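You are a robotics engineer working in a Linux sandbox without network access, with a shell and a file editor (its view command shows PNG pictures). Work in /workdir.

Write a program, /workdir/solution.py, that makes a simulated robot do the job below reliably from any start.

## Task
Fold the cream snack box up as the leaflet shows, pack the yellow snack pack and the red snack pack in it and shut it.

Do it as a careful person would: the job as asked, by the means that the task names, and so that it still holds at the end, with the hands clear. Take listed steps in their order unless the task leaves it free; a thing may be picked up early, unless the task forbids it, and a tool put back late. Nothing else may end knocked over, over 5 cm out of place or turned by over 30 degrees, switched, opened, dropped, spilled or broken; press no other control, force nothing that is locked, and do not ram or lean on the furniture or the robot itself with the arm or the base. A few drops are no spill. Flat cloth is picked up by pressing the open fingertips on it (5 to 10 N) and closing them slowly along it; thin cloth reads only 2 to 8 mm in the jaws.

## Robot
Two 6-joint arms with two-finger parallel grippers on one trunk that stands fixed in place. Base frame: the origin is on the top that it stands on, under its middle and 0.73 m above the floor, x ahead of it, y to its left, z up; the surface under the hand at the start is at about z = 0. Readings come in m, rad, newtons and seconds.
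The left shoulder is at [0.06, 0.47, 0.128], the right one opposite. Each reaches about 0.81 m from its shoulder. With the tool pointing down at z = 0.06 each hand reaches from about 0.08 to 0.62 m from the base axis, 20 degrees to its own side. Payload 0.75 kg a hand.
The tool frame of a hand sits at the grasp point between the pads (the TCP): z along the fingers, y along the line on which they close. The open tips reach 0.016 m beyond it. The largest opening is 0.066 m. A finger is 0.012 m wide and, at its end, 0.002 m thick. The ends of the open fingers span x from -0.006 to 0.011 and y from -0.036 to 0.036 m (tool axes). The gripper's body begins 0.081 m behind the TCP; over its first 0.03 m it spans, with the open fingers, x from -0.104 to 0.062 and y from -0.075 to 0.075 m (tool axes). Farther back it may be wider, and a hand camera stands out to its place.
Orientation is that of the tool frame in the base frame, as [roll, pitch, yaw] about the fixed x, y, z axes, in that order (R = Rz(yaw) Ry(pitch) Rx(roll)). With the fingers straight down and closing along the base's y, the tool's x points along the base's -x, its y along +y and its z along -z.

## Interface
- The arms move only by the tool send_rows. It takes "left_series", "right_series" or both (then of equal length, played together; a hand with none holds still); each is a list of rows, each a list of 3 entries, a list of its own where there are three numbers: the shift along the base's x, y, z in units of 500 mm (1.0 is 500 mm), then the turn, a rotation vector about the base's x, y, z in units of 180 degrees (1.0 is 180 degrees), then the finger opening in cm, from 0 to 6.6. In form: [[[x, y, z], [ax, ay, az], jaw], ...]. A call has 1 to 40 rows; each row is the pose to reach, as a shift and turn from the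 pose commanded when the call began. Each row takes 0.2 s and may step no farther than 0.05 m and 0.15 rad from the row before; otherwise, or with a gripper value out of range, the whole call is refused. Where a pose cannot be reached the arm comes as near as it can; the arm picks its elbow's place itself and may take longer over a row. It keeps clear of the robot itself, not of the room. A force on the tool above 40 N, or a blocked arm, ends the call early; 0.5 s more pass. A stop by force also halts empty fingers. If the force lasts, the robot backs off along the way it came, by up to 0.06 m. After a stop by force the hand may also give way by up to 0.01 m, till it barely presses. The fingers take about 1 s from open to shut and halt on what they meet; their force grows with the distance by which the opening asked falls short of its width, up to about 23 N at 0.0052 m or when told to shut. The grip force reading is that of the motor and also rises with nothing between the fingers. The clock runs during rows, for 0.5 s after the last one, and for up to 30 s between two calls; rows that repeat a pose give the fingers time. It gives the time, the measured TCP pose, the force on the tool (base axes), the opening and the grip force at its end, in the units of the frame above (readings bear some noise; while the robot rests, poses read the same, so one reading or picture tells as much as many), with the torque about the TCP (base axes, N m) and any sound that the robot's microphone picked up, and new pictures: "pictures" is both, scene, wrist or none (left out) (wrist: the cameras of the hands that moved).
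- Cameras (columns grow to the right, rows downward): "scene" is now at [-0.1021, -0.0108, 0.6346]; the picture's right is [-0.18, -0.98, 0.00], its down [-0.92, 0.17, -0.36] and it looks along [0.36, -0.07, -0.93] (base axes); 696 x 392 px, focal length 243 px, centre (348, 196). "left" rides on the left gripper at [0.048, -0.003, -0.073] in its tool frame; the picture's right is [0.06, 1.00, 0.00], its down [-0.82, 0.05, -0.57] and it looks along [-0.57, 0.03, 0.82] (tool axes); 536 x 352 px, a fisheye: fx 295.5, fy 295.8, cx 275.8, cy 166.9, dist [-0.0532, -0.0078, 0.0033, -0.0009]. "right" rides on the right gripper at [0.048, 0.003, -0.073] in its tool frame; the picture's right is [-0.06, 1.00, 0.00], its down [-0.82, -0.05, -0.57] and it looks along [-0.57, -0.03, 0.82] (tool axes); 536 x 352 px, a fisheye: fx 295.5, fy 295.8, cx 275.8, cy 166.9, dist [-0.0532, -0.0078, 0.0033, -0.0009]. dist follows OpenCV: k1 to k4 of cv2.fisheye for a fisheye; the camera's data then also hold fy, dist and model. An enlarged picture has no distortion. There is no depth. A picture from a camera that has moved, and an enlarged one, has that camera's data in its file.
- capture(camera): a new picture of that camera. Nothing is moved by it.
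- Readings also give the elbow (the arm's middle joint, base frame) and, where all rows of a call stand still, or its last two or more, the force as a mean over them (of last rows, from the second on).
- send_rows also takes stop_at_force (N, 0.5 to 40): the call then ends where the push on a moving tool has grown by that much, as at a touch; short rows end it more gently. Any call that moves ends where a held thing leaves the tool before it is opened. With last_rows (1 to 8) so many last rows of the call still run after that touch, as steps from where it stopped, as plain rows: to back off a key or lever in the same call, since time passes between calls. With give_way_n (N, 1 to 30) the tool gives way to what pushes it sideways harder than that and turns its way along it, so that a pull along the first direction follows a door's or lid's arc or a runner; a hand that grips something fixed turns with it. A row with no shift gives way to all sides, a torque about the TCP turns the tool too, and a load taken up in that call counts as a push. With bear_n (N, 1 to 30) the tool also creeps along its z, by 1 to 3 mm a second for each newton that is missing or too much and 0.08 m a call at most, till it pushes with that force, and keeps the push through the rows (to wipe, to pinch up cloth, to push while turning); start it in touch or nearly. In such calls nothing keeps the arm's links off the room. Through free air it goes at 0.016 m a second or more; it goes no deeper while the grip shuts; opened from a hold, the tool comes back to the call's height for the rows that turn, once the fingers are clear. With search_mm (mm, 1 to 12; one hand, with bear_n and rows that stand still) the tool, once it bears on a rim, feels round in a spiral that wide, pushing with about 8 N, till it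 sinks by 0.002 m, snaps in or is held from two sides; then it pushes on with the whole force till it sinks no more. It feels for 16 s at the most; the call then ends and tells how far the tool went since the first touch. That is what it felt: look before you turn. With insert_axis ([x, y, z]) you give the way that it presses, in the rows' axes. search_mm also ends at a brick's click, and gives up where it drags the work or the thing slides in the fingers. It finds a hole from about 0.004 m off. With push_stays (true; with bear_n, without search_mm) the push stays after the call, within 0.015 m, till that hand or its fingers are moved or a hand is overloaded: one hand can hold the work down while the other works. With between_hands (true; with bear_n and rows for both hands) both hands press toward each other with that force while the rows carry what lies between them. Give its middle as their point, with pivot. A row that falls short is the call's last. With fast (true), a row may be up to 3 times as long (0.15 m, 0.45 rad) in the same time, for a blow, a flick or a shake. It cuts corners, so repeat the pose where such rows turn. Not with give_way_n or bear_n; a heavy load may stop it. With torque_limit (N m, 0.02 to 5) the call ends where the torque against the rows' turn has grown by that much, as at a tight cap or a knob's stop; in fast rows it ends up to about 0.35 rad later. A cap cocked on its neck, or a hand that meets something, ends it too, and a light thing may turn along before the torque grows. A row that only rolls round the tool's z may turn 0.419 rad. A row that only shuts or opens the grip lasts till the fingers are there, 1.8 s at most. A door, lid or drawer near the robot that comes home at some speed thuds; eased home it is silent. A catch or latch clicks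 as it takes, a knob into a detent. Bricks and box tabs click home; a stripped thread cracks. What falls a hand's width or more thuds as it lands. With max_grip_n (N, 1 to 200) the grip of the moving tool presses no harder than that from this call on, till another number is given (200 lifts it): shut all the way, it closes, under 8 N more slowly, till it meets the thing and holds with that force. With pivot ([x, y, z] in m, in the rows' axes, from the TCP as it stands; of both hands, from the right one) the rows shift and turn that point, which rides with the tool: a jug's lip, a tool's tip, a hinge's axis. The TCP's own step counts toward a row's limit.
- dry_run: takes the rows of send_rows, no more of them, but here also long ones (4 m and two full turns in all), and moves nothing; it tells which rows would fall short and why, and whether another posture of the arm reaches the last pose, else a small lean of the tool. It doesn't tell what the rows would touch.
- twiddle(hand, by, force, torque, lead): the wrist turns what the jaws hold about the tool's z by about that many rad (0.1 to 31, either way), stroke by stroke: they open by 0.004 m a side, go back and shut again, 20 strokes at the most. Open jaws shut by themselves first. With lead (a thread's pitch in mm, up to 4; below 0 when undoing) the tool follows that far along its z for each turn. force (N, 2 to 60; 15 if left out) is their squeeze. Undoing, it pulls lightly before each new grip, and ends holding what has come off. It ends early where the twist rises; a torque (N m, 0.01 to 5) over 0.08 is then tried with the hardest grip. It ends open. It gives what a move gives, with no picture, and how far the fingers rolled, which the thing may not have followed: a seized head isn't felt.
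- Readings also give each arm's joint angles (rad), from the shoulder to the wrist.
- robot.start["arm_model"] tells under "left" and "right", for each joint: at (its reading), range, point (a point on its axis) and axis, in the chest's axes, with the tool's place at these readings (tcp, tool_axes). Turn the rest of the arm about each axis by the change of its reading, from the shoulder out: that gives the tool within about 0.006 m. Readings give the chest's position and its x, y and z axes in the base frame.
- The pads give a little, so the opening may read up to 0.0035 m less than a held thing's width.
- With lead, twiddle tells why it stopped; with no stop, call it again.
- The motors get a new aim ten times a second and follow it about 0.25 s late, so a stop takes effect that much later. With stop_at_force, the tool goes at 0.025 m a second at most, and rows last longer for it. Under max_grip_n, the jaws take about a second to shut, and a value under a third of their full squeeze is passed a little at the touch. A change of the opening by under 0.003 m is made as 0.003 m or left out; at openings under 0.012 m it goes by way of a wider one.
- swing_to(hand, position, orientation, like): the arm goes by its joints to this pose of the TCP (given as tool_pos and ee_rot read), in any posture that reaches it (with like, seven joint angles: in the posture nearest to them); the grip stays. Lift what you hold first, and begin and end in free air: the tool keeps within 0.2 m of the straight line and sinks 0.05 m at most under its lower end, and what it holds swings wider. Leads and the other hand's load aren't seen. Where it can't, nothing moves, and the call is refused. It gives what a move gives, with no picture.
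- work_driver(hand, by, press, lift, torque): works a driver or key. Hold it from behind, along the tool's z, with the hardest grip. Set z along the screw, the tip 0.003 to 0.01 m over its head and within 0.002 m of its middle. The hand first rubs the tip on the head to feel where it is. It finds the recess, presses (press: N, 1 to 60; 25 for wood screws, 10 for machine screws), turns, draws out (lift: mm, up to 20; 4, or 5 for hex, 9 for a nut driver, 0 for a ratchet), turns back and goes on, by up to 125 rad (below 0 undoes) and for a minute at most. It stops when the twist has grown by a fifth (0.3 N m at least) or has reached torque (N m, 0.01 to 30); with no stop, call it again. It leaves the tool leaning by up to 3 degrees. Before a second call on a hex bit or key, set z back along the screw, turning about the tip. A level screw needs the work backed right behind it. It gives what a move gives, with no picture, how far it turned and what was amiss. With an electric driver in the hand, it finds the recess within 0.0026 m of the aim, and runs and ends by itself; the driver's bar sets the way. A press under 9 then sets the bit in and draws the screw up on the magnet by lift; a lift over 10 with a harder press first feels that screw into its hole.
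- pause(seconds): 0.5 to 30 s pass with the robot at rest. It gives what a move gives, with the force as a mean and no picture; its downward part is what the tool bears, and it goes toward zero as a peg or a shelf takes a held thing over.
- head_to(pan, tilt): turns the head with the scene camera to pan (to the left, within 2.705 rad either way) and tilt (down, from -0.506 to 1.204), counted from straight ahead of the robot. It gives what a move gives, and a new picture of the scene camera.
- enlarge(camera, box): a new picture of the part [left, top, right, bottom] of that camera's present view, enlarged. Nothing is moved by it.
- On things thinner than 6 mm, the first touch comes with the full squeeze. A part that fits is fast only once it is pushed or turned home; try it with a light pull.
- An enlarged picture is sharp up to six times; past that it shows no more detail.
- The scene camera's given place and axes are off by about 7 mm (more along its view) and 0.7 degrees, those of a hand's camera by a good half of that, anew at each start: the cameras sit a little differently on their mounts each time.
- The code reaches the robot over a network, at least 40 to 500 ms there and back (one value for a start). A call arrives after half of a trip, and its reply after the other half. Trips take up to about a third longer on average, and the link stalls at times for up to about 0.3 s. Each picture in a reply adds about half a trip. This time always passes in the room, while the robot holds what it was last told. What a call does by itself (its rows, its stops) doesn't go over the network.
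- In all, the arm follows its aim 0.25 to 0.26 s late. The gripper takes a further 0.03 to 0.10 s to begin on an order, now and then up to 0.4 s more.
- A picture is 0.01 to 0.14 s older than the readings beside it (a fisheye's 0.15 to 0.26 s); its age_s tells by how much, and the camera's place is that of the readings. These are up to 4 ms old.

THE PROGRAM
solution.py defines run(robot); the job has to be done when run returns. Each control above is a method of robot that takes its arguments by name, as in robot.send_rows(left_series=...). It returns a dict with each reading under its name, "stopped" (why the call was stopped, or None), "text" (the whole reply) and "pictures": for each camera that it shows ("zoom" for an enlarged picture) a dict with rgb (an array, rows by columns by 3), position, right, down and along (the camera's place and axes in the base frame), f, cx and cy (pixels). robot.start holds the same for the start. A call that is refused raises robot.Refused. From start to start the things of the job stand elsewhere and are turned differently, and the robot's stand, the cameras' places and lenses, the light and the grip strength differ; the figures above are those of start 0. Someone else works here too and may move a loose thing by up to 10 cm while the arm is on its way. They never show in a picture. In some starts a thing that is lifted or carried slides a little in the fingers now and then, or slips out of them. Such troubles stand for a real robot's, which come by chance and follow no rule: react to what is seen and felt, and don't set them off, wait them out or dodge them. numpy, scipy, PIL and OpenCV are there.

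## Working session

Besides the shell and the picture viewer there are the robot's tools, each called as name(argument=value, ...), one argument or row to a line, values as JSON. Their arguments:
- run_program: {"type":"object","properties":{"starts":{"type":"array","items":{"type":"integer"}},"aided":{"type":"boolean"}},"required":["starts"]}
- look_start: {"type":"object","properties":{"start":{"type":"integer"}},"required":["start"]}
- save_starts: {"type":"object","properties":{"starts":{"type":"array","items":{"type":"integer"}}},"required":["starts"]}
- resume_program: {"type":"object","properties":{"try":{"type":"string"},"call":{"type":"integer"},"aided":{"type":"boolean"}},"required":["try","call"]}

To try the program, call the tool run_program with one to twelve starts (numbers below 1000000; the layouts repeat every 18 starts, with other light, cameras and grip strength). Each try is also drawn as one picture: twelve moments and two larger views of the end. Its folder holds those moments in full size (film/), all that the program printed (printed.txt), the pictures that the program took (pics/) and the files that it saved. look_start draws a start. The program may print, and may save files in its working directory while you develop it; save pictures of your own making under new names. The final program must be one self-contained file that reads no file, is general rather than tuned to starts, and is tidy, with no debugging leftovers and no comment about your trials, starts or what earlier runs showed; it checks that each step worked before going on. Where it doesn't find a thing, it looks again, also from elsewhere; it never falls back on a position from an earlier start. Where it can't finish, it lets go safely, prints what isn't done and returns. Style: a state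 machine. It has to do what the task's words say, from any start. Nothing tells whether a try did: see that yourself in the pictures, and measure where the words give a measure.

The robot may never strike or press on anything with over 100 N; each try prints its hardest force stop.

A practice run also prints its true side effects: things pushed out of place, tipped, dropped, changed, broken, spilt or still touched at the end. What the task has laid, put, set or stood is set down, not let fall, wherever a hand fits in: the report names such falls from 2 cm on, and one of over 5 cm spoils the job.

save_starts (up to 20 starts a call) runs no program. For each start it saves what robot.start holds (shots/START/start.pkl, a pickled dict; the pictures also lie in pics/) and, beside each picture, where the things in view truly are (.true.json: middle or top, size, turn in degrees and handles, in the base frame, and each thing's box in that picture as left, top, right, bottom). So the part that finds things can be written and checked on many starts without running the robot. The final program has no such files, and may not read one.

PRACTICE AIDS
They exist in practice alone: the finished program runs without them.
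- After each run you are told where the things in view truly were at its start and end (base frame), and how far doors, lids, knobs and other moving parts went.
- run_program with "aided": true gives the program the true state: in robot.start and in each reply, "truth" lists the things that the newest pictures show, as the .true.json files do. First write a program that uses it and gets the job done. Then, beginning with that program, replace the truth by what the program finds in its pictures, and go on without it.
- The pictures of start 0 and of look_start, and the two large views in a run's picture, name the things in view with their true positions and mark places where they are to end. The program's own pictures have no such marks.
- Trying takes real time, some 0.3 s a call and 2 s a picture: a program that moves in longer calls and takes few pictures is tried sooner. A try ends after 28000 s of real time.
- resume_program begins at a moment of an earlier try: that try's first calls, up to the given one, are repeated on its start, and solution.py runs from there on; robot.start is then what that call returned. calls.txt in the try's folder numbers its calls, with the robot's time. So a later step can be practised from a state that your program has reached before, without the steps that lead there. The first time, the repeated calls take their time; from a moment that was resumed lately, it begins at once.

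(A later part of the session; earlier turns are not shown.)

run_program(
  starts=[12],
  aided=true,
)

```text
start 12: the program crashed; ended at 1 s after 1 calls; force stops 0; side effects: none; picture: runs/002_start12/film.png
truly, at the start (base frame, m): cream snack box middle [0.108, -0.27, 0.002], turned 169.0 degrees; yellow snack pack middle [0.013, 0.21, 0.02], turned -38.0 degrees; cream snack box inside top [0.107, -0.272, 0.003], turned 169.0 degrees; red snack pack middle [0.089, 0.155, 0.02], turned -34.0 degrees; cream snack box left back ear middle [0.203, -0.403, 0.002], turned to 0.0 degrees (shut 90.0, open 0.0); box leaflet middle [0.402, -0.246, 0.133], turned -89.0 degrees; cream snack box left lid wing middle [0.171, -0.51, 0.002], turned to 0.0 degrees (shut 90.0, open 0.0); cream snack box left side middle [0.225, -0.294, 0.002], turned to 0.0 degrees (shut 90.0, open 0.0); cream snack box back wall middle [0.086, -0.38, 0.002], turned to -0.0 degrees (shut 90.0, open 0.0); cream snack box lid middle [0.065, -0.485, 0.002], turned to 0.0 degrees (shut 90.0, open 0.0); cream snack box left front ear middle [0.247, -0.183, 0.002], turned to -0.0 degrees (shut 90.0, open 0.0); cream snack box lid flap middle [0.045, -0.586, 0.002], turned to 0.0 degrees (shut 90.0, open 0.0); cream snack box front wall middle [0.13, -0.16, 0.002], turned to -0.0 degrees (shut 90.0, open 0.0); cream snack box right back ear middle [-0.031, -0.356, 0.002], turned to 0.0 degrees (shut 90.0, open 0.0); cream snack box right lid wing middle [-0.043, -0.467, 0.002], turned to 0.0 degrees (shut 90.0, open 0.0); cream snack box wall top middle [0.135, -0.132, 0.002], turned to -0.0 degrees (shut 90.0, open 0.0)
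truly, at the end (base frame, m): cream snack box middle [0.108, -0.27, 0.002], turned 169.0 degrees; yellow snack pack middle [0.013, 0.21, 0.02], turned -38.0 degrees; cream snack box inside top [0.107, -0.272, 0.003], turned 169.0 degrees; red snack pack middle [0.089, 0.155, 0.02], turned -34.0 degrees; cream snack box left back ear middle [0.203, -0.403, 0.002], turned to 0.0 degrees (shut 90.0, open 0.0); box leaflet middle [0.402, -0.246, 0.133], turned -89.0 degrees; cream snack box left lid wing middle [0.171, -0.51, 0.002], turned to 0.0 degrees (shut 90.0, open 0.0); cream snack box left side middle [0.225, -0.294, 0.002], turned to 0.0 degrees (shut 90.0, open 0.0); cream snack box back wall middle [0.086, -0.38, 0.002], turned to -0.0 degrees (shut 90.0, open 0.0); cream snack box lid middle [0.065, -0.485, 0.002], turned to 0.0 degrees (shut 90.0, open 0.0); cream snack box left front ear middle [0.247, -0.183, 0.002], turned to -0.0 degrees (shut 90.0, open 0.0); cream snack box lid flap middle [0.045, -0.586, 0.002], turned to 0.0 degrees (shut 90.0, open 0.0); cream snack box front wall middle [0.13, -0.16, 0.002], turned to -0.0 degrees (shut 90.0, open 0.0); cream snack box right back ear middle [-0.031, -0.356, 0.002], turned to 0.0 degrees (shut 90.0, open 0.0); cream snack box right lid wing middle [-0.043, -0.467, 0.002], turned to 0.0 degrees (shut 90.0, open 0.0); cream snack box wall top middle [0.135, -0.132, 0.002], turned to -0.0 degrees (shut 90.0, open 0.0)
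truly, parts that move: cream snack box left back ear turns from 90 (shut) to 0 (open) degrees: 0 at the start, 0 to 0 on the way, 0 at the end; cream snack box left lid wing turns from 90 (shut) to 0 (open) degrees: 0 at the start, 0 to 0 on the way, 0 at the end; cream snack box left side turns from 90 (shut) to 0 (open) degrees: 0 at the start, 0 to 0 on the way, 0 at the end; cream snack box back wall turns from 90 (shut) to 0 (open) degrees: -0 at the start, -0 to -0 on the way, -0 at the end; cream snack box lid turns from 90 (shut) to 0 (open) degrees: 0 at the start, 0 to 0 on the way, 0 at the end; cream snack box left front ear turns from 90 (shut) to 0 (open) degrees: -0 at the start, -0 to -0 on the way, -0 at the end; cream snack box lid flap turns from 90 (shut) to 0 (open) degrees: 0 at the start, 0 to 0 on the way, 0 at the end; cream snack box front wall turns from 90 (shut) to 0 (open) degrees: -0 at the start, -0 to -0 on the way, -0 at the end
42, 0.193, 0.265], 'yaw': -89.0, 'tilt': 0, 'foot_top_z': [0.0, 0.265]}, {'name': 'cream snack box left lid wing', 'centre': [0.171, -0.51, 0.002], 'handles': [[0.184, -0.525, 0.002]], 'moves': 'turns', 'axis': [-0.2, -0.98, 0.0], 'pivot': [0.152, -0.503, 0.002], 'now': 0.0, 'shut_open': [90.0, 0.0]}, {'name': 'cream snack box left side', 'centre': [0.225, -0.294, 0.002], 'moves': 'turns', 'axis': [-0.2, -0.98, 0.0], 'pivot': [0.2, -0.289, 0.002], 'now': 0.0, 'shut_open': [90.0, 0.0]}, {'name': 'cream snack box back wall', 'centre': [0.086, -0.38, 0.002], 'moves': 'turns', 'axis': [-0.98, 0.2, 0.0], 'pivot': [0.091, -0.355, 0.002], 'now': -0.0, 'shut_open': [90.0, 0.0]}, {'name': 'cream snack box lid', 'centre': [0.065, -0.485, 0.002], 'moves': 'turns', 'axis': [-0.98, 0.2, 0.0], 'pivot': [0.081, -0.405, 0.002],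 'now': 0.0, 'shut_open': [90.0, 0.0]}, {'name': 'cream snack box left front ear', 'centre': [0.247, -0.183, 0.002], 'handles': [[0.241, -0.159, 0.002]], 'moves': 'turns', 'axis': [0.98, -0.2, 0.0], 'pivot': [0.242, -0.212, 0.002], 'now': -0.0, 'shut_open': [90.0, 0.0]}, {'name': 'cream snack box lid flap', 'centre': [0.045, -0.586, 0.002], 'handles': [[0.042, -0.599, 0.002]], 'moves': 'turns', 'axis': [-0.98, 0.2, 0.0], 'pivot': [0.049, -0.565, 0.002], 'now': 0.0, 'shut_open': [90.0, 0.0]}, {'name': 'cream snack box front wall', 'centre': [0.13, -0.16, 0.002], 'moves': 'turns', 'axis': [0.98, -0.2, 0.0], 'pivot': [0.125, -0.185, 0.002], 'now': -0.0, 'shut_open': [90.0, 0.0]}, {'name': 'cream snack box right back ear', 'centre': [-0.031, -0.356, 0.002], 'handles': [[-0.032, -0.379, 0.002]], 'moves': 'turns', 'axis': [-0.98, 0.2, 0.0], 'pivot': [-0.027, -0.328, 0.002], 'now': 0.0, 'shut_open': [90.0, 0.0]}, {'name': 'cream snack box right lid wing', 'centre': [-0.043, -0.467, 0.002], 'handles': [[-0.06, -0.476, 0.002]], 'moves': 'turns', 'axis': [0.2, 0.98, 0.0], 'pivot': [-0.023, -0.468, 0.002], 'now': 0.0, 'shut_open': [90.0, 0.0]}, {'name': 'cream snack box wall top', 'centre': [0.135, -0.132, 0.002], 'moves': 'turns', 'axis': [0.98, -0.2, 0.0], 'pivot': [0.135, -0.135, 0.002], 'now': -0.0, 'shut_open': [90.0, 0.0]}]
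Traceback (most recent call last):
  File "solution.py", line 12, in run
    b=t['box']
      ~^^^^^^^
KeyError: 'box'
```

```bash
cd /workdir; head -c 600 runs/002_start12/printed.txt; ls -R runs/002_start12; cat > solution.py <<'E'
import numpy as np
def proj(c,p):
    d=np.array(p)-c['position']
    return np.array([c['cx']+c['f']*d@c['right']/(d@c['along']),c['cy']+c['f']*d@c['down']/(d@c['along'])])
def run(robot):
    r=robot.head_to(pan=-0.4,tilt=0.85)
    c=r['pictures']['scene']
    u=proj(c,[0.402,-0.246,0.133])
    l,tp,rr,bt=[int(v) for v in (u[0]-90,u[1]-60,u[0]+90,u[1]+70)]
    r=robot.enlarge(camera='scene',box=[l,tp,rr,bt])
    print(r['text'], {k:(v if k!='rgb' else v.shape) for k,v in r['pictures']['zoom'].items()})
    w=(rr-l); h=bt-tp
    for i in range(2):
        for j in range(2):
            robot.enlarge(camera='scene',box=[l+w*j//2,tp+h*i//2,l+w*(j+1)//2,tp+h*(i+1)//2])
E
```

```text
['Refused', 'start']
[{'name': 'cream snack box', 'centre': [0.108, -0.27, 0.002], 'size': [0.188, 0.173, 0.003], 'yaw': 169.0, 'tilt': 0, 'foot_top_z': [0.0, 0.003]}, {'name': 'yellow snack pack', 'centre': [0.013, 0.21, 0.02], 'size': [0.054, 0.122, 0.022], 'yaw': -38.0, 'tilt': 0, 'foot_top_z': [0.009, 0.031]}, {'name': 'cream snack box inside', 'top': [0.107, -0.272, 0.003], 'size': [0.161, 0.136], 'yaw': 169.0}, {'name': 'red snack pack', 'centre': [0.089, 0.155, 0.02], 'size': [0.054, 0.122, 0.022], 'yaw': -34.0, 'tilt': 0, 'foot_top_z': [0.009, 0.031]}, {'name': 'cream snack box left baruns/002_start12:
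calls.txt
film
film.png
pics
printed.txt
s.png
solution.py

runs/002_start12/film:
00_0s.png
01_0s.png
02_0s.png
03_1s.png
04_1s.png
05_1s.png
06_1s.png
07_1s.png
08_1s.png
09_1s.png
10_1s.png
11_1s.png

runs/002_start12/pics:
000_left.json
000_left.png
000_right.json
000_right.png
000_scene.json
000_scene.png
001_scene.json
001_scene.png
```

run_program(
  starts=[12],
)

```text
start 12: the program ran to its end; ended at 2 s after 6 calls; force stops 0; side effects: none; picture: runs/003_start12/film.png
truly, at the start (base frame, m): cream snack box middle [0.108, -0.27, 0.002], turned 169.0 degrees; yellow snack pack middle [0.013, 0.21, 0.02], turned -38.0 degrees; cream snack box inside top [0.107, -0.272, 0.003], turned 169.0 degrees; red snack pack middle [0.089, 0.155, 0.02], turned -34.0 degrees; cream snack box left back ear middle [0.203, -0.403, 0.002], turned to 0.0 degrees (shut 90.0, open 0.0); box leaflet middle [0.402, -0.246, 0.133], turned -89.0 degrees; cream snack box left lid wing middle [0.171, -0.51, 0.002], turned to 0.0 degrees (shut 90.0, open 0.0); cream snack box left side middle [0.225, -0.294, 0.002], turned to 0.0 degrees (shut 90.0, open 0.0); cream snack box back wall middle [0.086, -0.38, 0.002], turned to -0.0 degrees (shut 90.0, open 0.0); cream snack box lid middle [0.065, -0.485, 0.002], turned to 0.0 degrees (shut 90.0, open 0.0); cream snack box left front ear middle [0.247, -0.183, 0.002], turned to -0.0 degrees (shut 90.0, open 0.0); cream snack box lid flap middle [0.045, -0.586, 0.002], turned to 0.0 degrees (shut 90.0, open 0.0); cream snack box front wall middle [0.13, -0.16, 0.002], turned to -0.0 degrees (shut 90.0, open 0.0); cream snack box right back ear middle [-0.031, -0.356, 0.002], turned to 0.0 degrees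 (shut 90.0, open 0.0); cream snack box right lid wing middle [-0.043, -0.467, 0.002], turned to 0.0 degrees (shut 90.0, open 0.0); cream snack box wall top middle [0.135, -0.132, 0.002], turned to -0.0 degrees (shut 90.0, open 0.0)
truly, at the end (base frame, m): cream snack box middle [0.108, -0.27, 0.002], turned 169.0 degrees; cream snack box inside top [0.107, -0.272, 0.003], turned 169.0 degrees; red snack pack middle [0.089, 0.155, 0.02], turned -34.0 degrees; cream snack box left back ear middle [0.203, -0.403, 0.002], turned to 0.0 degrees (shut 90.0, open 0.0); box leaflet middle [0.402, -0.246, 0.133], turned -89.0 degrees; cream snack box left lid wing middle [0.171, -0.51, 0.002], turned to 0.0 degrees (shut 90.0, open 0.0); cream snack box left side middle [0.225, -0.294, 0.002], turned to 0.0 degrees (shut 90.0, open 0.0); cream snack box back wall middle [0.086, -0.38, 0.002], turned to -0.0 degrees (shut 90.0, open 0.0); cream snack box lid middle [0.065, -0.485, 0.002], turned to 0.0 degrees (shut 90.0, open 0.0); cream snack box left front ear middle [0.247, -0.183, 0.002], turned to -0.0 degrees (shut 90.0, open 0.0); cream snack box lid flap middle [0.045, -0.586, 0.002], turned to 0.0 degrees (shut 90.0, open 0.0); cream snack box front wall middle [0.13, -0.16, 0.002], turned to -0.0 degrees (shut 90.0, open 0.0); cream snack box right back ear middle [-0.031, -0.356, 0.002], turned to 0.0 degrees (shut 90.0, open 0.0); cream snack box right lid wing middle [-0.043, -0.467, 0.002], turned to 0.0 degrees (shut 90.0, open 0.0); cream snack box wall top middle [0.135, -0.132, 0.002], turned to -0.0 degrees (shut 90.0, open 0.0); cream snack box right side middle [-0.01, -0.247, 0.002], turned to 0.0 degrees (shut 90.0, open 0.0)
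truly, parts that move: cream snack box left back ear turns from 90 (shut) to 0 (open) degrees: 0 at the start, 0 to 0 on the way, 0 at the end; cream snack box left lid wing turns from 90 (shut) to 0 (open) degrees: 0 at the start, 0 to 0 on the way, 0 at the end; cream snack box left side turns from 90 (shut) to 0 (open) degrees: 0 at the start, 0 to 0 on the way, 0 at the end; cream snack box back wall turns from 90 (shut) to 0 (open) degrees: -0 at the start, -0 to -0 on the way, -0 at the end; cream snack box lid turns from 90 (shut) to 0 (open) degrees: 0 at the start, 0 to 0 on the way, 0 at the end; cream snack box left front ear turns from 90 (shut) to 0 (open) degrees: -0 at the start, -0 to -0 on the way, -0 at the end; cream snack box lid flap turns from 90 (shut) to 0 (open) degrees: 0 at the start, 0 to 0 on the way, 0 at the end; cream snack box front wall turns from 90 (shut) to 0 (open) degrees: -0 at the start, -0 to -0 on the way, -0 at the end
3.02 times; it has an f, cx and cy of its own {'position': array([-0.0831, -0.0325,  0.6598]), 'right': array([-0.3891, -0.9212,  0.    ]), 'down': array([-0.6923,  0.2924, -0.6597]), 'along': array([ 0.6077, -0.2567, -0.7515]), 'f': 825.0, 'cx': 342.0, 'cy': 238.2, 'age_s': 0.026, 'rgb': (392, 696, 3)}
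```

```bash
cd /workdir; ls runs/003_start12/pics; python3 -c "
from PIL import Image
import glob
fs=sorted(glob.glob('runs/003_start12/pics/*zoom*.png'))
print(fs)
ims=[Image.open(f) for f in fs[1:]]
print([i.size for i in ims])
w,h=ims[0].size
W=Image.new('RGB',(w*2,h*2))
for j in range(4):
    W.paste(ims[j],((j%2)*w,(j//2)*h))
W.save('pics/leaf.png')
"
```

```text
000_left.json
000_left.png
000_right.json
000_right.png
000_scene.json
000_scene.png
001_scene.json
001_scene.png
002_zoom.json
002_zoom.png
003_zoom.json
003_zoom.png
004_zoom.json
004_zoom.png
005_zoom.json
005_zoom.png
006_zoom.json
006_zoom.png
['runs/003_start12/pics/002_zoom.png', 'runs/003_start12/pics/003_zoom.png', 'runs/003_start12/pics/004_zoom.png', 'runs/003_start12/pics/005_zoom.png', 'runs/003_start12/pics/006_zoom.png']
[(696, 392), (696, 392), (696, 392), (696, 392)]
```

View /workdir/pics/leaf.png

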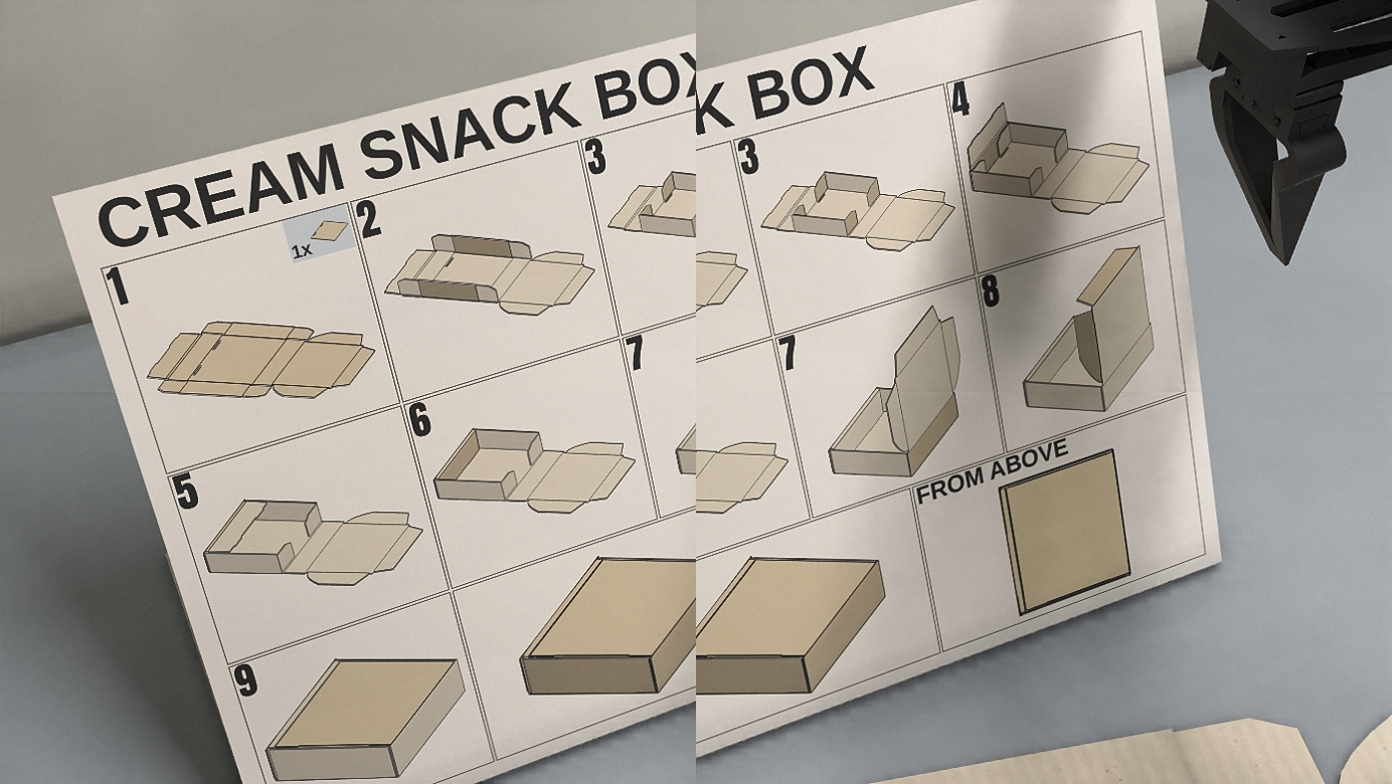

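```bash
cd /workdir; cat > geo.py <<'E'
import json,numpy as np,collections
acc=collections.defaultdict(list)
for i in range(18):
    t={}
    for c in ('scene','left','right'):
        for x in json.load(open(f'shots/{i}/pics/000_{c}.true.json'))['things']: t[x['name']]=x
    b=t['cream snack box']; c=np.array(b['centre'])
    # refine yaw
    ps=[t[k] for k in t if 'wall' in k]
    d=np.array(t['cream snack box back wall']['centre'])-np.array(t['cream snack box front wall']['centre'])
    a=np.arctan2(d[1],d[0])-np.pi/2
    R=np.array([[np.cos(a),-np.sin(a),0],[np.sin(a),np.cos(a),0],[0,0,1]])
    for k,x in t.items():
        if k.startswith('cream snack box '):
            for f in ('centre','pivot','top'):
                if f in x: acc[k,f].append((np.array(x[f])-c*[1,1,0])@R)
            if 'handles' in x: acc[k,'h'].append((np.array(x['handles'][0])-c*[1,1,0])@R)
            if 'axis' in x: acc[k,'axis'].append(np.array(x['axis'])@R/1000)
for k in sorted(acc): print(k[0][16:],k[1],np.round(np.mean(acc[k],0)*1000,1),len(acc[k]))
E
python3 geo.py
cat > solution.py <<'E'
import numpy as np
def proj(c,p):
    d=np.array(p)-c['position']
    return np.array([c['cx']+c['f']*d@c['right']/(d@c['along']),c['cy']+c['f']*d@c['down']/(d@c['along'])])
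def run(robot):
    r=robot.head_to(pan=0.5,tilt=1.2)
    c=r['pictures']['scene']
    for p in ([0.188,0.17,0],[0.188,0.0,0],[0.22,0.34,0]):
        u=proj(c,p)
        r=robot.enlarge(camera='scene',box=[int(v) for v in (u[0]-120,u[1]-68,u[0]+120,u[1]+68)])
    for p in ([0.27,0.0,0],[0.1,-0.03,0],[0.3,0.2,0],[0.1,0.2,0],[0.3,0.36,0]):
        u=proj(c,p)
        r=robot.enlarge(camera='scene',box=[int(v) for v in (u[0]-58,u[1]-33,u[0]+58,u[1]+33)])
E
```

```text
Traceback (most recent call last):
  File "/workdir/geo.py", line 10, in <module>
    d=np.array(t['cream snack box back wall']['centre'])-np.array(t['cream snack box front wall']['centre'])
               ~^^^^^^^^^^^^^^^^^^^^^^^^^^^^^
KeyError: 'cream snack box back wall'
```

run_program(
  starts=[14],
)

```text
start 14: the program ran to its end; ended at 4 s after 9 calls; force stops 0; side effects: none; picture: runs/004_start14/film.png
truly, at the start (base frame, m): cream snack box middle [0.188, 0.069, 0.002], turned -7.0 degrees; yellow snack pack middle [0.157, -0.205, 0.02], turned -82.0 degrees; cream snack box inside top [0.188, 0.071, 0.003], turned -7.0 degrees; red snack pack middle [0.174, -0.298, 0.02], turned -78.0 degrees; cream snack box right side middle [0.307, 0.054, 0.002], turned to 0.0 degrees (shut 90.0, open 0.0); cream snack box right front ear middle [0.292, -0.058, 0.002], turned to -0.0 degrees (shut 90.0, open 0.0); cream snack box right back ear middle [0.32, 0.165, 0.002], turned to 0.0 degrees (shut 90.0, open 0.0); cream snack box front wall middle [0.174, -0.043, 0.002], turned to -0.0 degrees (shut 90.0, open 0.0); cream snack box wall top middle [0.17, -0.071, 0.002], turned to -0.0 degrees (shut 90.0, open 0.0); cream snack box back wall middle [0.202, 0.18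, 0.002], turned to -0.0 degrees (shut 90.0, open 0.0); cream snack box inner wall middle [0.167, -0.099, 0.002], turned to -0.0 degrees (shut 90.0, open 0.0); cream snack box right lid wing middle [0.324, 0.276, 0.002], turned to 0.0 degrees (shut 90.0, open 0.0); small board middle [0.165, -0.252, 0.005], turned -80.0 degrees; cream snack box left side middle [0.069, 0.084, 0.002], turned to 0.0 degrees (shut 90.0, open 0.0); cream snack box lid middle [0.215, 0.286, 0.002], turned to -0.0 degrees (shut 90.0, open 0.0); cream snack box left front ear middle [0.055, -0.028, 0.002], turned to -0.0 degrees (shut 90.0, open 0.0)
truly, at the end (base frame, m): cream snack box middle [0.188, 0.069, 0.002], turned -7.0 degrees; yellow snack pack middle [0.157, -0.205, 0.02], turned -82.0 degrees; cream snack box inside top [0.188, 0.071, 0.003], turned -7.0 degrees; red snack pack middle [0.174, -0.298, 0.02], turned -78.0 degrees; cream snack box right side middle [0.307, 0.054, 0.002], turned to 0.0 degrees (shut 90.0, open 0.0); cream snack box right front ear middle [0.292, -0.058, 0.002], turned to -0.0 degrees (shut 90.0, open 0.0); cream snack box right back ear middle [0.32, 0.165, 0.002], turned to 0.0 degrees (shut 90.0, open 0.0); cream snack box front wall middle [0.174, -0.043, 0.002], turned to -0.0 degrees (shut 90.0, open 0.0); cream snack box wall top middle [0.17, -0.071, 0.002], turned to -0.0 degrees (shut 90.0, open 0.0); cream snack box back wall middle [0.202, 0.18, 0.002], turned to -0.0 degrees (shut 90.0, open 0.0); cream snack box inner wall middle [0.167, -0.099, 0.002], turned to -0.0 degrees (shut 90.0, open 0.0); cream snack box right lid wing middle [0.324, 0.276, 0.002], turned to 0.0 degrees (shut 90.0, open 0.0); small board middle [0.165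, -0.252, 0.005], turned -80.0 degrees; cream snack box left side middle [0.069, 0.084, 0.002], turned to 0.0 degrees (shut 90.0, open 0.0); cream snack box lid middle [0.215, 0.286, 0.002], turned to -0.0 degrees (shut 90.0, open 0.0); cream snack box left front ear middle [0.055, -0.028, 0.002], turned to -0.0 degrees (shut 90.0, open 0.0)
truly, parts that move: cream snack box right side turns from 90 (shut) to 0 (open) degrees: 0 at the start, 0 to 0 on the way, 0 at the end; cream snack box right front ear turns from 90 (shut) to 0 (open) degrees: -0 at the start, -0 to -0 on the way, -0 at the end; cream snack box right back ear turns from 90 (shut) to 0 (open) degrees: 0 at the start, 0 to 0 on the way, 0 at the end; cream snack box front wall turns from 90 (shut) to 0 (open) degrees: -0 at the start, -0 to -0 on the way, -0 at the end; cream snack box wall top turns from 90 (shut) to 0 (open) degrees: -0 at the start, -0 to -0 on the way, -0 at the end; cream snack box back wall turns from 90 (shut) to 0 (open) degrees: -0 at the start, -0 to -0 on the way, -0 at the end; cream snack box inner wall turns from 90 (shut) to 0 (open) degrees: -0 at the start, -0 to -0 on the way, -0 at the end; cream snack box right lid wing turns from 90 (shut) to 0 (open) degrees: 0 at the start, 0 to 0 on the way, 0 at the end
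```

```bash
cd /workdir; sed -i "s/    d=np.array(t\['cream snack box back wall'\].*/    if 'cream snack box back wall' not in t or 'cream snack box front wall' not in t: continue\n&/" geo.py; python3 geo.py
cat > sheet.py <<'E'
import sys
from PIL import Image
out,cols=sys.argv[1],int(sys.argv[2])
sc=float(sys.argv[3])
ims=[Image.open(f).convert('RGB') for f in sys.argv[4:]]
ims=[i.resize((int(i.width*sc),int(i.height*sc)),Image.LANCZOS) for i in ims]
w=max(i.width for i in ims);h=max(i.height for i in ims)
W=Image.new('RGB',(w*cols,h*((len(ims)+cols-1)//cols)))
for j,i in enumerate(ims): W.paste(i,((j%cols)*w,(j//cols)*h))
W.save(out)
E
python3 sheet.py pics/a.png 2 1 runs/004_start14/pics/00[2-9]_zoom.png
```

```text
back wall axis [ 1. -0.  0.] 14
back wall centre [  0.  112.2   2. ] 14
back wall pivot [ 0.1 86.6  2. ] 14
front wall axis [-1.  0.  0.] 14
front wall centre [   0.  -112.3    2. ] 14
front wall pivot [  0.1 -86.6   2. ] 14
inner wall axis [-1.  0.  0.] 13
inner wall centre [ 1.000e-01 -1.696e+02  2.000e+00] 13
inner wall h [ 1.000e-01 -1.867e+02  2.000e+00] 13
inner wall pivot [   0.  -144.4    2. ] 13
inside top [0.1 1.8 3. ] 14
left back ear axis [ 1. -0.  0.] 13
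left back ear centre [-119.5  111.7    2. ] 13
left back ear h [-109.4  133.8    2. ] 13
left back ear pivot [-120.3   83.2    2. ] 13
left front ear axis [-1.  0.  0.] 13
left front ear centre [-119.5 -112.6    2. ] 13
left front ear h [-109.1 -135.2    2. ] 13
left front ear pivot [-120.   -83.3    2. ] 13
left lid wing axis [0. 1. 0.] 9
left lid wing centre [-109.4  222.7    2. ] 9
left lid wing h [-124.6  234.4    2. ] 9
left lid wing pivot [-89.6 219.5   2. ] 9
left side axis [0. 1. 0.] 13
left side centre [-1.195e+02 -1.000e-01  2.000e+00] 13
left side pivot [-93.9   0.    2. ] 13
lid axis [1. 0. 0.] 9
lid centre [ -0.4 219.2   2. ] 9
lid pivot [-1.000e-01  1.376e+02  2.000e+00] 9
lid flap axis [ 1. -0.  0.] 3
lid flap centre [-2.00e-01  3.22e+02  2.00e+00] 3
lid flap h [-3.000e-01  3.358e+02  2.000e+00] 3
lid flap pivot [-1.000e-01  3.008e+02  2.000e+00] 3
right back ear axis [ 1. -0.  0.] 5
right back ear centre [119.1 112.    2. ] 5
right back ear h [115.4 134.1   2. ] 5
right back ear pivot [120.5  83.4   2. ] 5
right front ear axis [-1. -0.  0.] 9
right front ear centre [ 119.6 -112.4    2. ] 9
right front ear h [ 115.3 -135.1    2. ] 9
right front ear pivot [120.3 -83.3   2. ] 9
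right lid wing axis [-0. -1.  0.] 4
right lid wing centre [109.2 222.5   2. ] 4
right lid wing h [124.4 234.4   2. ] 4
right lid wing pivot [ 89.4 219.4   2. ] 4
right side axis [-0. -1.  0.] 9
right side centre [119.7   0.    2. ] 9
right side pivot [94.  -0.1  2. ] 9
wall top axis [-1.  0.  0.] 14
wall top centre [   0. -141.    2.] 14
wall top pivot [   0.2 -137.6    2. ] 14
```

View /workdir/pics/a.png

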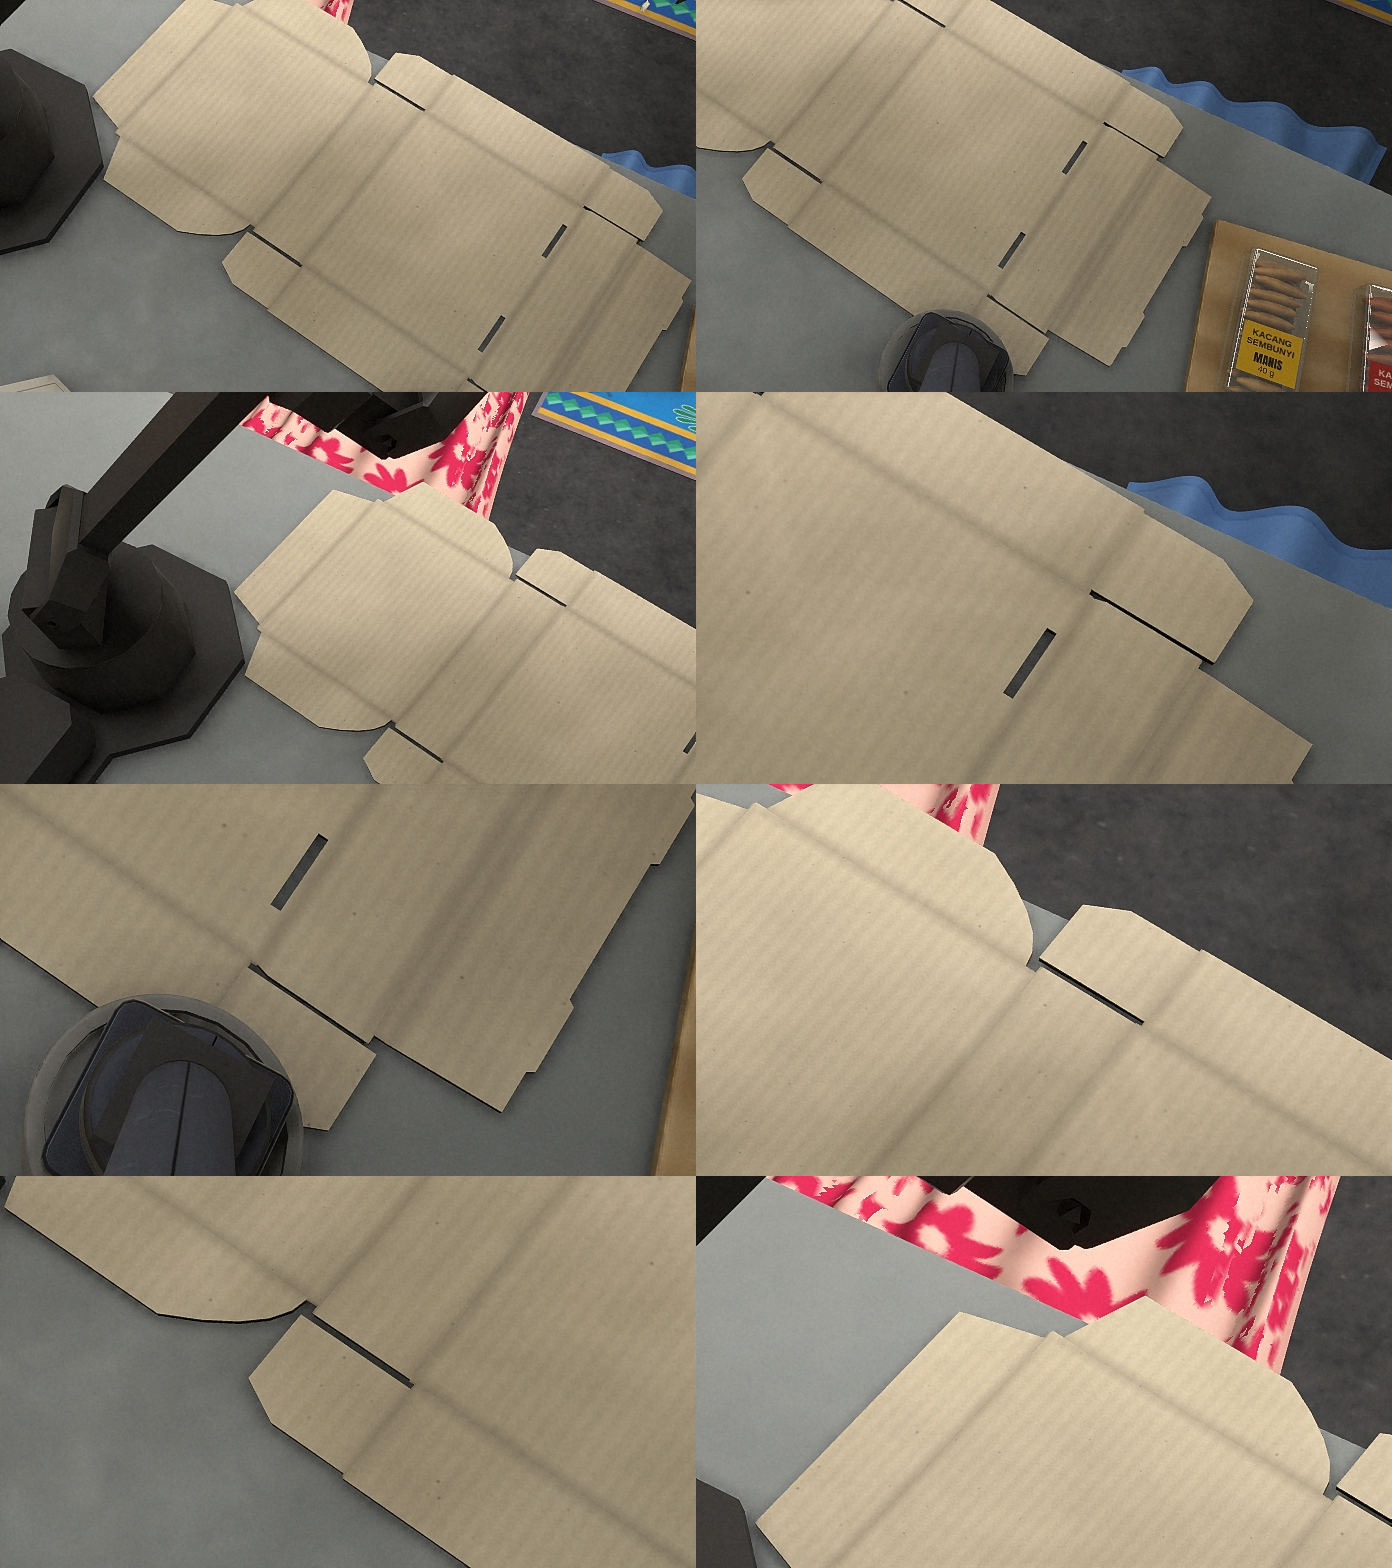

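```bash
cd /workdir; cat > ortho.py <<'E'
import json,numpy as np,cv2,glob
c0=np.array([0.188,0.069]);a=np.radians(-7.05)
R=np.array([[np.cos(a),-np.sin(a)],[np.sin(a),np.cos(a)]])
S=2.5
ys=np.arange(-210,360,1/S);xs=np.arange(-160,160,1/S)
Y,X=np.meshgrid(ys,xs)
P=np.stack([X,Y],-1)/1000@R.T+c0
P=np.concatenate([P,np.full(X.shape+(1,),0.003)],-1)
out=np.zeros(X.shape+(3,),np.uint8)
for f in sorted(glob.glob('runs/004_start14/pics/00[2-9]_zoom.png')):
    c=json.load(open(f[:-3]+'json'));im=cv2.imread(f)
    d=P-c['position'];z=d@c['along']
    u=c['cx']+c['f']*(d@c['right'])/z;v=c['cy']+c['f']*(d@c['down'])/z
    w=cv2.remap(im,u.astype('f')-.5,v.astype('f')-.5,cv2.INTER_CUBIC)
    m=(u>1)&(v>1)&(u<694)&(v<390)
    out[m]=w[m]
for y in range(-200,360,50):
    cv2.line(out,(int((y+210)*S),0),(int((y+210)*S),12),(0,0,255));cv2.putText(out,str(y),(int((y+210)*S),25),0,.4,(0,0,255))
for x in range(-150,160,50):
    cv2.line(out,(0,int((x+160)*S)),(12,int((x+160)*S)),(0,0,255));cv2.putText(out,str(x),(14,int((x+160)*S)),0,.4,(0,0,255))
cv2.imwrite('pics/a.png',out)
E
python3 ortho.py; python3 -c "
from PIL import Image
print(Image.open('runs/004_start14/film.png').size, Image.open('runs/004_start14/film/00_0s.png').size)"; ls runs/004_start14/film
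```

```text
(1280, 1000) (640, 400)
00_0s.png
01_0s.png
02_0s.png
03_1s.png
04_1s.png
05_1s.png
06_1s.png
07_1s.png
08_1s.png
09_4s.png
10_4s.png
11_4s.png
```

View /workdir/pics/a.png

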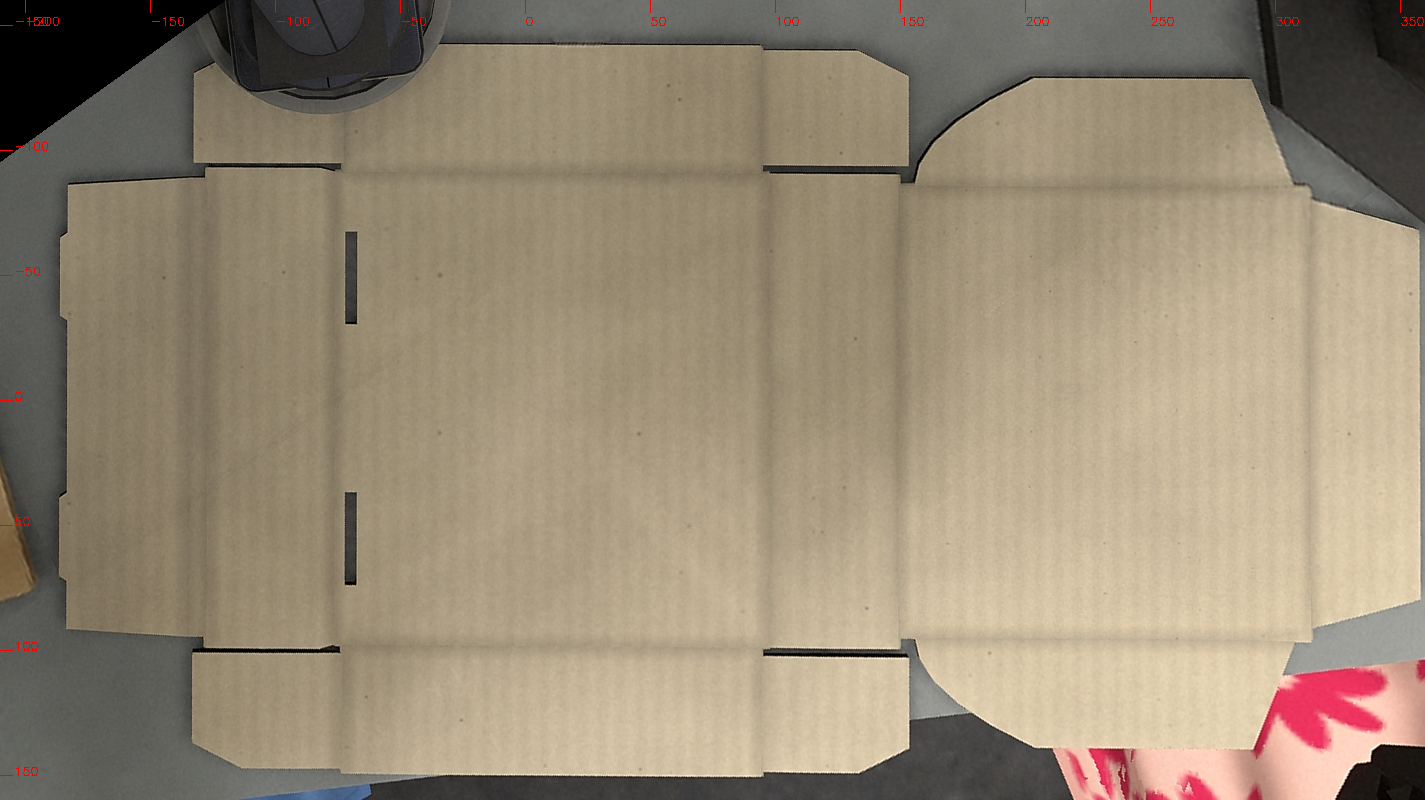

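View /workdir/runs/003_start12/film.png

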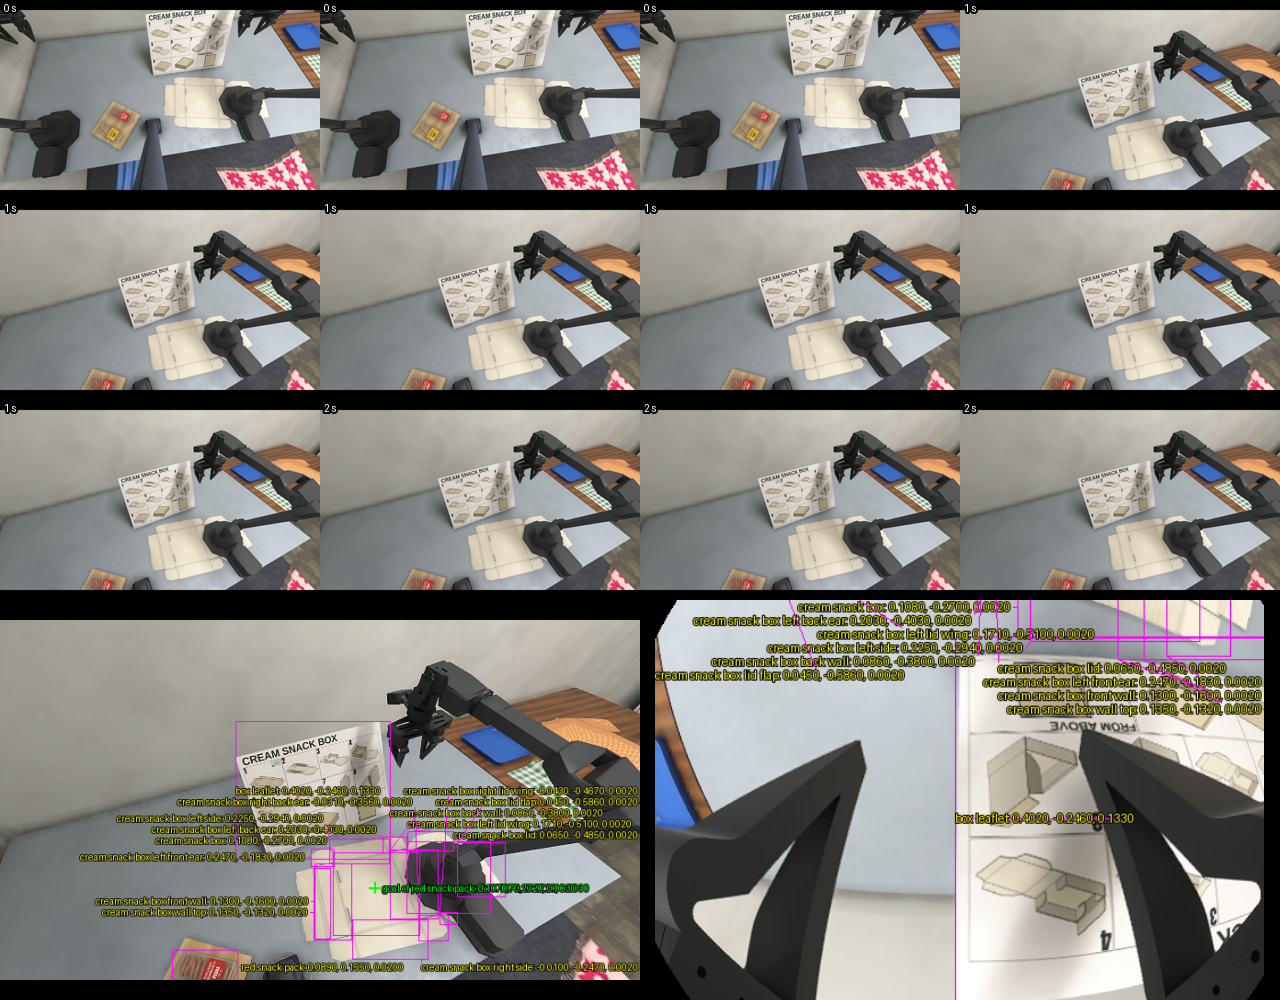

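```bash
cd /workdir; mkdir -p dev; cat > dev/lib0.py <<'E'
import numpy as np, cv2, json, pickle, sys, time
from scipy.spatial.transform import Rotation as Rot, Slerp
np.set_printoptions(precision=4,suppress=True,linewidth=200)
LOG=open('log.txt','w')
def log(*a):
    print(*a,file=LOG,flush=True)
def unit(v):
    v=np.asarray(v,float);return v/np.linalg.norm(v)
def frame(z,y):
    z=unit(z);y=np.asarray(y,float);y=unit(y-z*(y@z));return np.column_stack([np.cross(y,z),y,z])
def proj(c,p):
    d=np.array(p)-c['position']
    return np.array([c['cx']+c['f']*d@c['right']/(d@c['along']),c['cy']+c['f']*d@c['down']/(d@c['along'])])
class Rig:
    def __init__(s,robot):
        s.robot=robot;s.r=robot.start;s.n=0
        s.cmd={h:[s.pos(h),s.rot(h),s.r[h+'_grip_width']] for h in('left','right')}
    def pos(s,h): return np.array(s.r[h+'_tool_pos'])
    def rot(s,h): return Rot.from_euler('xyz',s.r[h+'_ee_rot']).as_matrix()
    def take(s,r):
        s.n+=1
        if 'left_tool_pos' in r: s.r=r
        return r
    def show(s,h,tag=''):
        e=Rot.from_matrix(s.rot(h)@s.cmd[h][1].T).as_rotvec()
        log(s.n,tag,h,'t=%.1f'%s.r['clock'],'p',np.round(s.pos(h)*1000,1),'err',np.round((s.pos(h)-s.cmd[h][0])*1000,1),'rot',np.round(np.degrees(e),1),'F',s.r[h+'_ft_force'],'w',s.r[h+'_grip_width'],s.r['stopped'] or '')
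    def swing(s,h,p,R,**k):
        r=s.take(s.robot.swing_to(hand=h,position=list(map(float,p)),orientation=Rot.from_matrix(R).as_euler('xyz').tolist(),**k))
        s.cmd[h][0]=np.array(p,float);s.cmd[h][1]=R
        return r
    def rows(s,h,ways,step,turn):
        p,R,w=s.cmd[h];out=[]
        for q,Q,v in ways:
            q=p if q is None else np.array(q,float);Q=R if Q is None else Q;v=w if v is None else v
            rv=Rot.from_matrix(Q@R.T).as_rotvec()
            n=max(1,int(np.ceil(max(np.linalg.norm(q-p)/step,np.linalg.norm(rv)/turn)-1e-6)))
            for i in range(1,n+1):
                out.append((p+(q-p)*i/n,Rot.from_rotvec(rv*i/n).as_matrix()@R,w+(v-w)*i/n))
            p,R,w=q,Q,v
        return out
    def path(s,ways,step=.03,turn=.12,**k):
        rows={h:s.rows(h,w,step,turn) for h,w in ways.items()}
        n=max(map(len,rows.values()))
        for h in rows: rows[h]+=[rows[h][-1]]*(n-len(rows[h]))
        for a in range(0,n,40):
            args={}
            for h in rows:
                p0,R0,_=s.cmd[h]
                args[h+'_series']=[[((p-p0)/.5).tolist(),(Rot.from_matrix(R@R0.T).as_rotvec()/np.pi).tolist(),float(np.clip(w*100,0,6.6))] for p,R,w in rows[h][a:a+40]]
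            r=s.take(s.robot.send_rows(**args,**k))
            for h in rows: s.cmd[h]=list(rows[h][a:a+40][-1])
            if r['stopped']: break
        return r
    def go(s,h,p=None,R=None,w=None,**k):
        return s.path({h:[(p,R,w)]},**k)
    def zoom(s,p,half=58,name=None):
        u=proj(s.cam,p)
        u=np.clip(u,[half,half*.563],[696-half,392-half*.563])
        r=s.take(s.robot.enlarge(camera='scene',box=[int(v) for v in (u[0]-half,u[1]-half*.563,u[0]+half,u[1]+half*.563)]))
        return r
    def head(s,pan,tilt):
        r=s.take(s.robot.head_to(pan=pan,tilt=tilt));s.cam=r['pictures']['scene'];return r
E
cat > dev/e1.py <<'E'
def run(robot):
    g=Rig(robot)
    g.head(0,0.6)
    c=g.cam
    p=c['position']+c['along']*.33
    log(p)
    log(robot.swing_to(hand='left',position=[.2,.35,.25],orientation=[3.14,0,3.14])['text'])
    z=-c['right']
    for y in (c['down'],c['along'],-c['down']):
        R=frame(z,y)
        try:
            r=g.swing('right',p+z*.06,R)
        except robot.Refused as e:
            log('refused',e);continue
        g.show('right')
        log(r['text'])
        g.zoom(p,120);g.zoom(p+z*.025,58)
        pickle.dump(g.r,open(f'r{g.n}.pkl','wb'))
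    r=g.go('right',w=0.0)
    log(r['text'],list(r))
    r=g.go('right',w=0.0,pictures='both');g.zoom(p+z*.025,58)
    g.show('right')
    log(robot.dry_run(right_series=[[[0,0,0.1],[0,0,0],0],[[0,2,0.1],[0,0,0],0]]))
    import os
    log(os.getcwd(),os.path.exists('/workdir/dev'))
E
cat dev/lib0.py dev/e1.py > solution.py
```

```text
(no output)
```

run_program(
  starts=[6],
)

```text
start 6: the program ran to its end; ended at 13 s after 15 calls; force stops 0; side effects: none; picture: runs/005_start6/film.png
truly, at the start (base frame, m): cream snack box middle [0.135, -0.14, 0.002], turned -180.0 degrees; yellow snack pack middle [0.164, 0.227, 0.02], turned -94.0 degrees; cream snack box inside top [0.135, -0.142, 0.003], turned -180.0 degrees; red snack pack middle [0.16, 0.133, 0.02], turned -90.0 degrees; box leaflet middle [0.461, -0.215, 0.133], turned -86.0 degrees; cream snack box left side middle [0.255, -0.139, 0.002], turned to 0.0 degrees (shut 90.0, open 0.0); cream snack box left back ear middle [0.255, -0.251, 0.002], turned to 0.0 degrees (shut 90.0, open 0.0); cream snack box left front ear middle [0.254, -0.027, 0.002], turned to -0.0 degrees (shut 90.0, open 0.0); small board middle [0.162, 0.18, 0.005], turned -92.0 degrees; cream snack box back wall middle [0.135, -0.252, 0.002], turned to -0.0 degrees (shut 90.0, open 0.0); cream snack box front wall middle [0.135, -0.028, 0.002], turned to -0.0 degrees (shut 90.0, open 0.0); cream snack box inner wall middle [0.134, 0.03, 0.002], turned to -0.0 degrees (shut 90.0, open 0.0); cream snack box left lid wing middle [0.245, -0.362, 0.002], turned to 0.0 degrees (shut 90.0, open 0.0); cream snack box wall top middle [0.135, 0.001, 0.002], turned to -0.0 degrees (shut 90.0, open 0.0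); cream snack box lid middle [0.136, -0.359, 0.002], turned to 0.0 degrees (shut 90.0, open 0.0); cream snack box right side middle [0.015, -0.14, 0.002], turned to 0.0 degrees (shut 90.0, open 0.0)
truly, at the end (base frame, m): cream snack box middle [0.135, -0.14, 0.002], turned -180.0 degrees; yellow snack pack middle [0.164, 0.227, 0.02], turned -94.0 degrees; red snack pack middle [0.16, 0.133, 0.02], turned -90.0 degrees; small board middle [0.162, 0.18, 0.005], turned -92.0 degrees; cream snack box inner wall middle [0.134, 0.03, 0.002], turned to -0.0 degrees (shut 90.0, open 0.0); cream snack box wall top middle [0.135, 0.001, 0.002], turned to -0.0 degrees (shut 90.0, open 0.0)
truly, parts that move: cream snack box left side turns from 90 (shut) to 0 (open) degrees: 0 at the start, 0 to 0 on the way, 0 at the end; cream snack box left back ear turns from 90 (shut) to 0 (open) degrees: 0 at the start, 0 to 0 on the way, 0 at the end; cream snack box left front ear turns from 90 (shut) to 0 (open) degrees: -0 at the start, -0 to -0 on the way, -0 at the end; cream snack box back wall turns from 90 (shut) to 0 (open) degrees: -0 at the start, -0 to -0 on the way, -0 at the end; cream snack box front wall turns from 90 (shut) to 0 (open) degrees: -0 at the start, -0 to -0 on the way, -0 at the end; cream snack box inner wall turns from 90 (shut) to 0 (open) degrees: -0 at the start, -0 to -0 on the way, -0 at the end; cream snack box left lid wing turns from 90 (shut) to 0 (open) degrees: 0 at the start, 0 to 0 on the way, 0 at the end; cream snack box wall top turns from 90 (shut) to 0 (open) degrees: -0 at the start, -0 to -0 on the way, -0 at the end
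```

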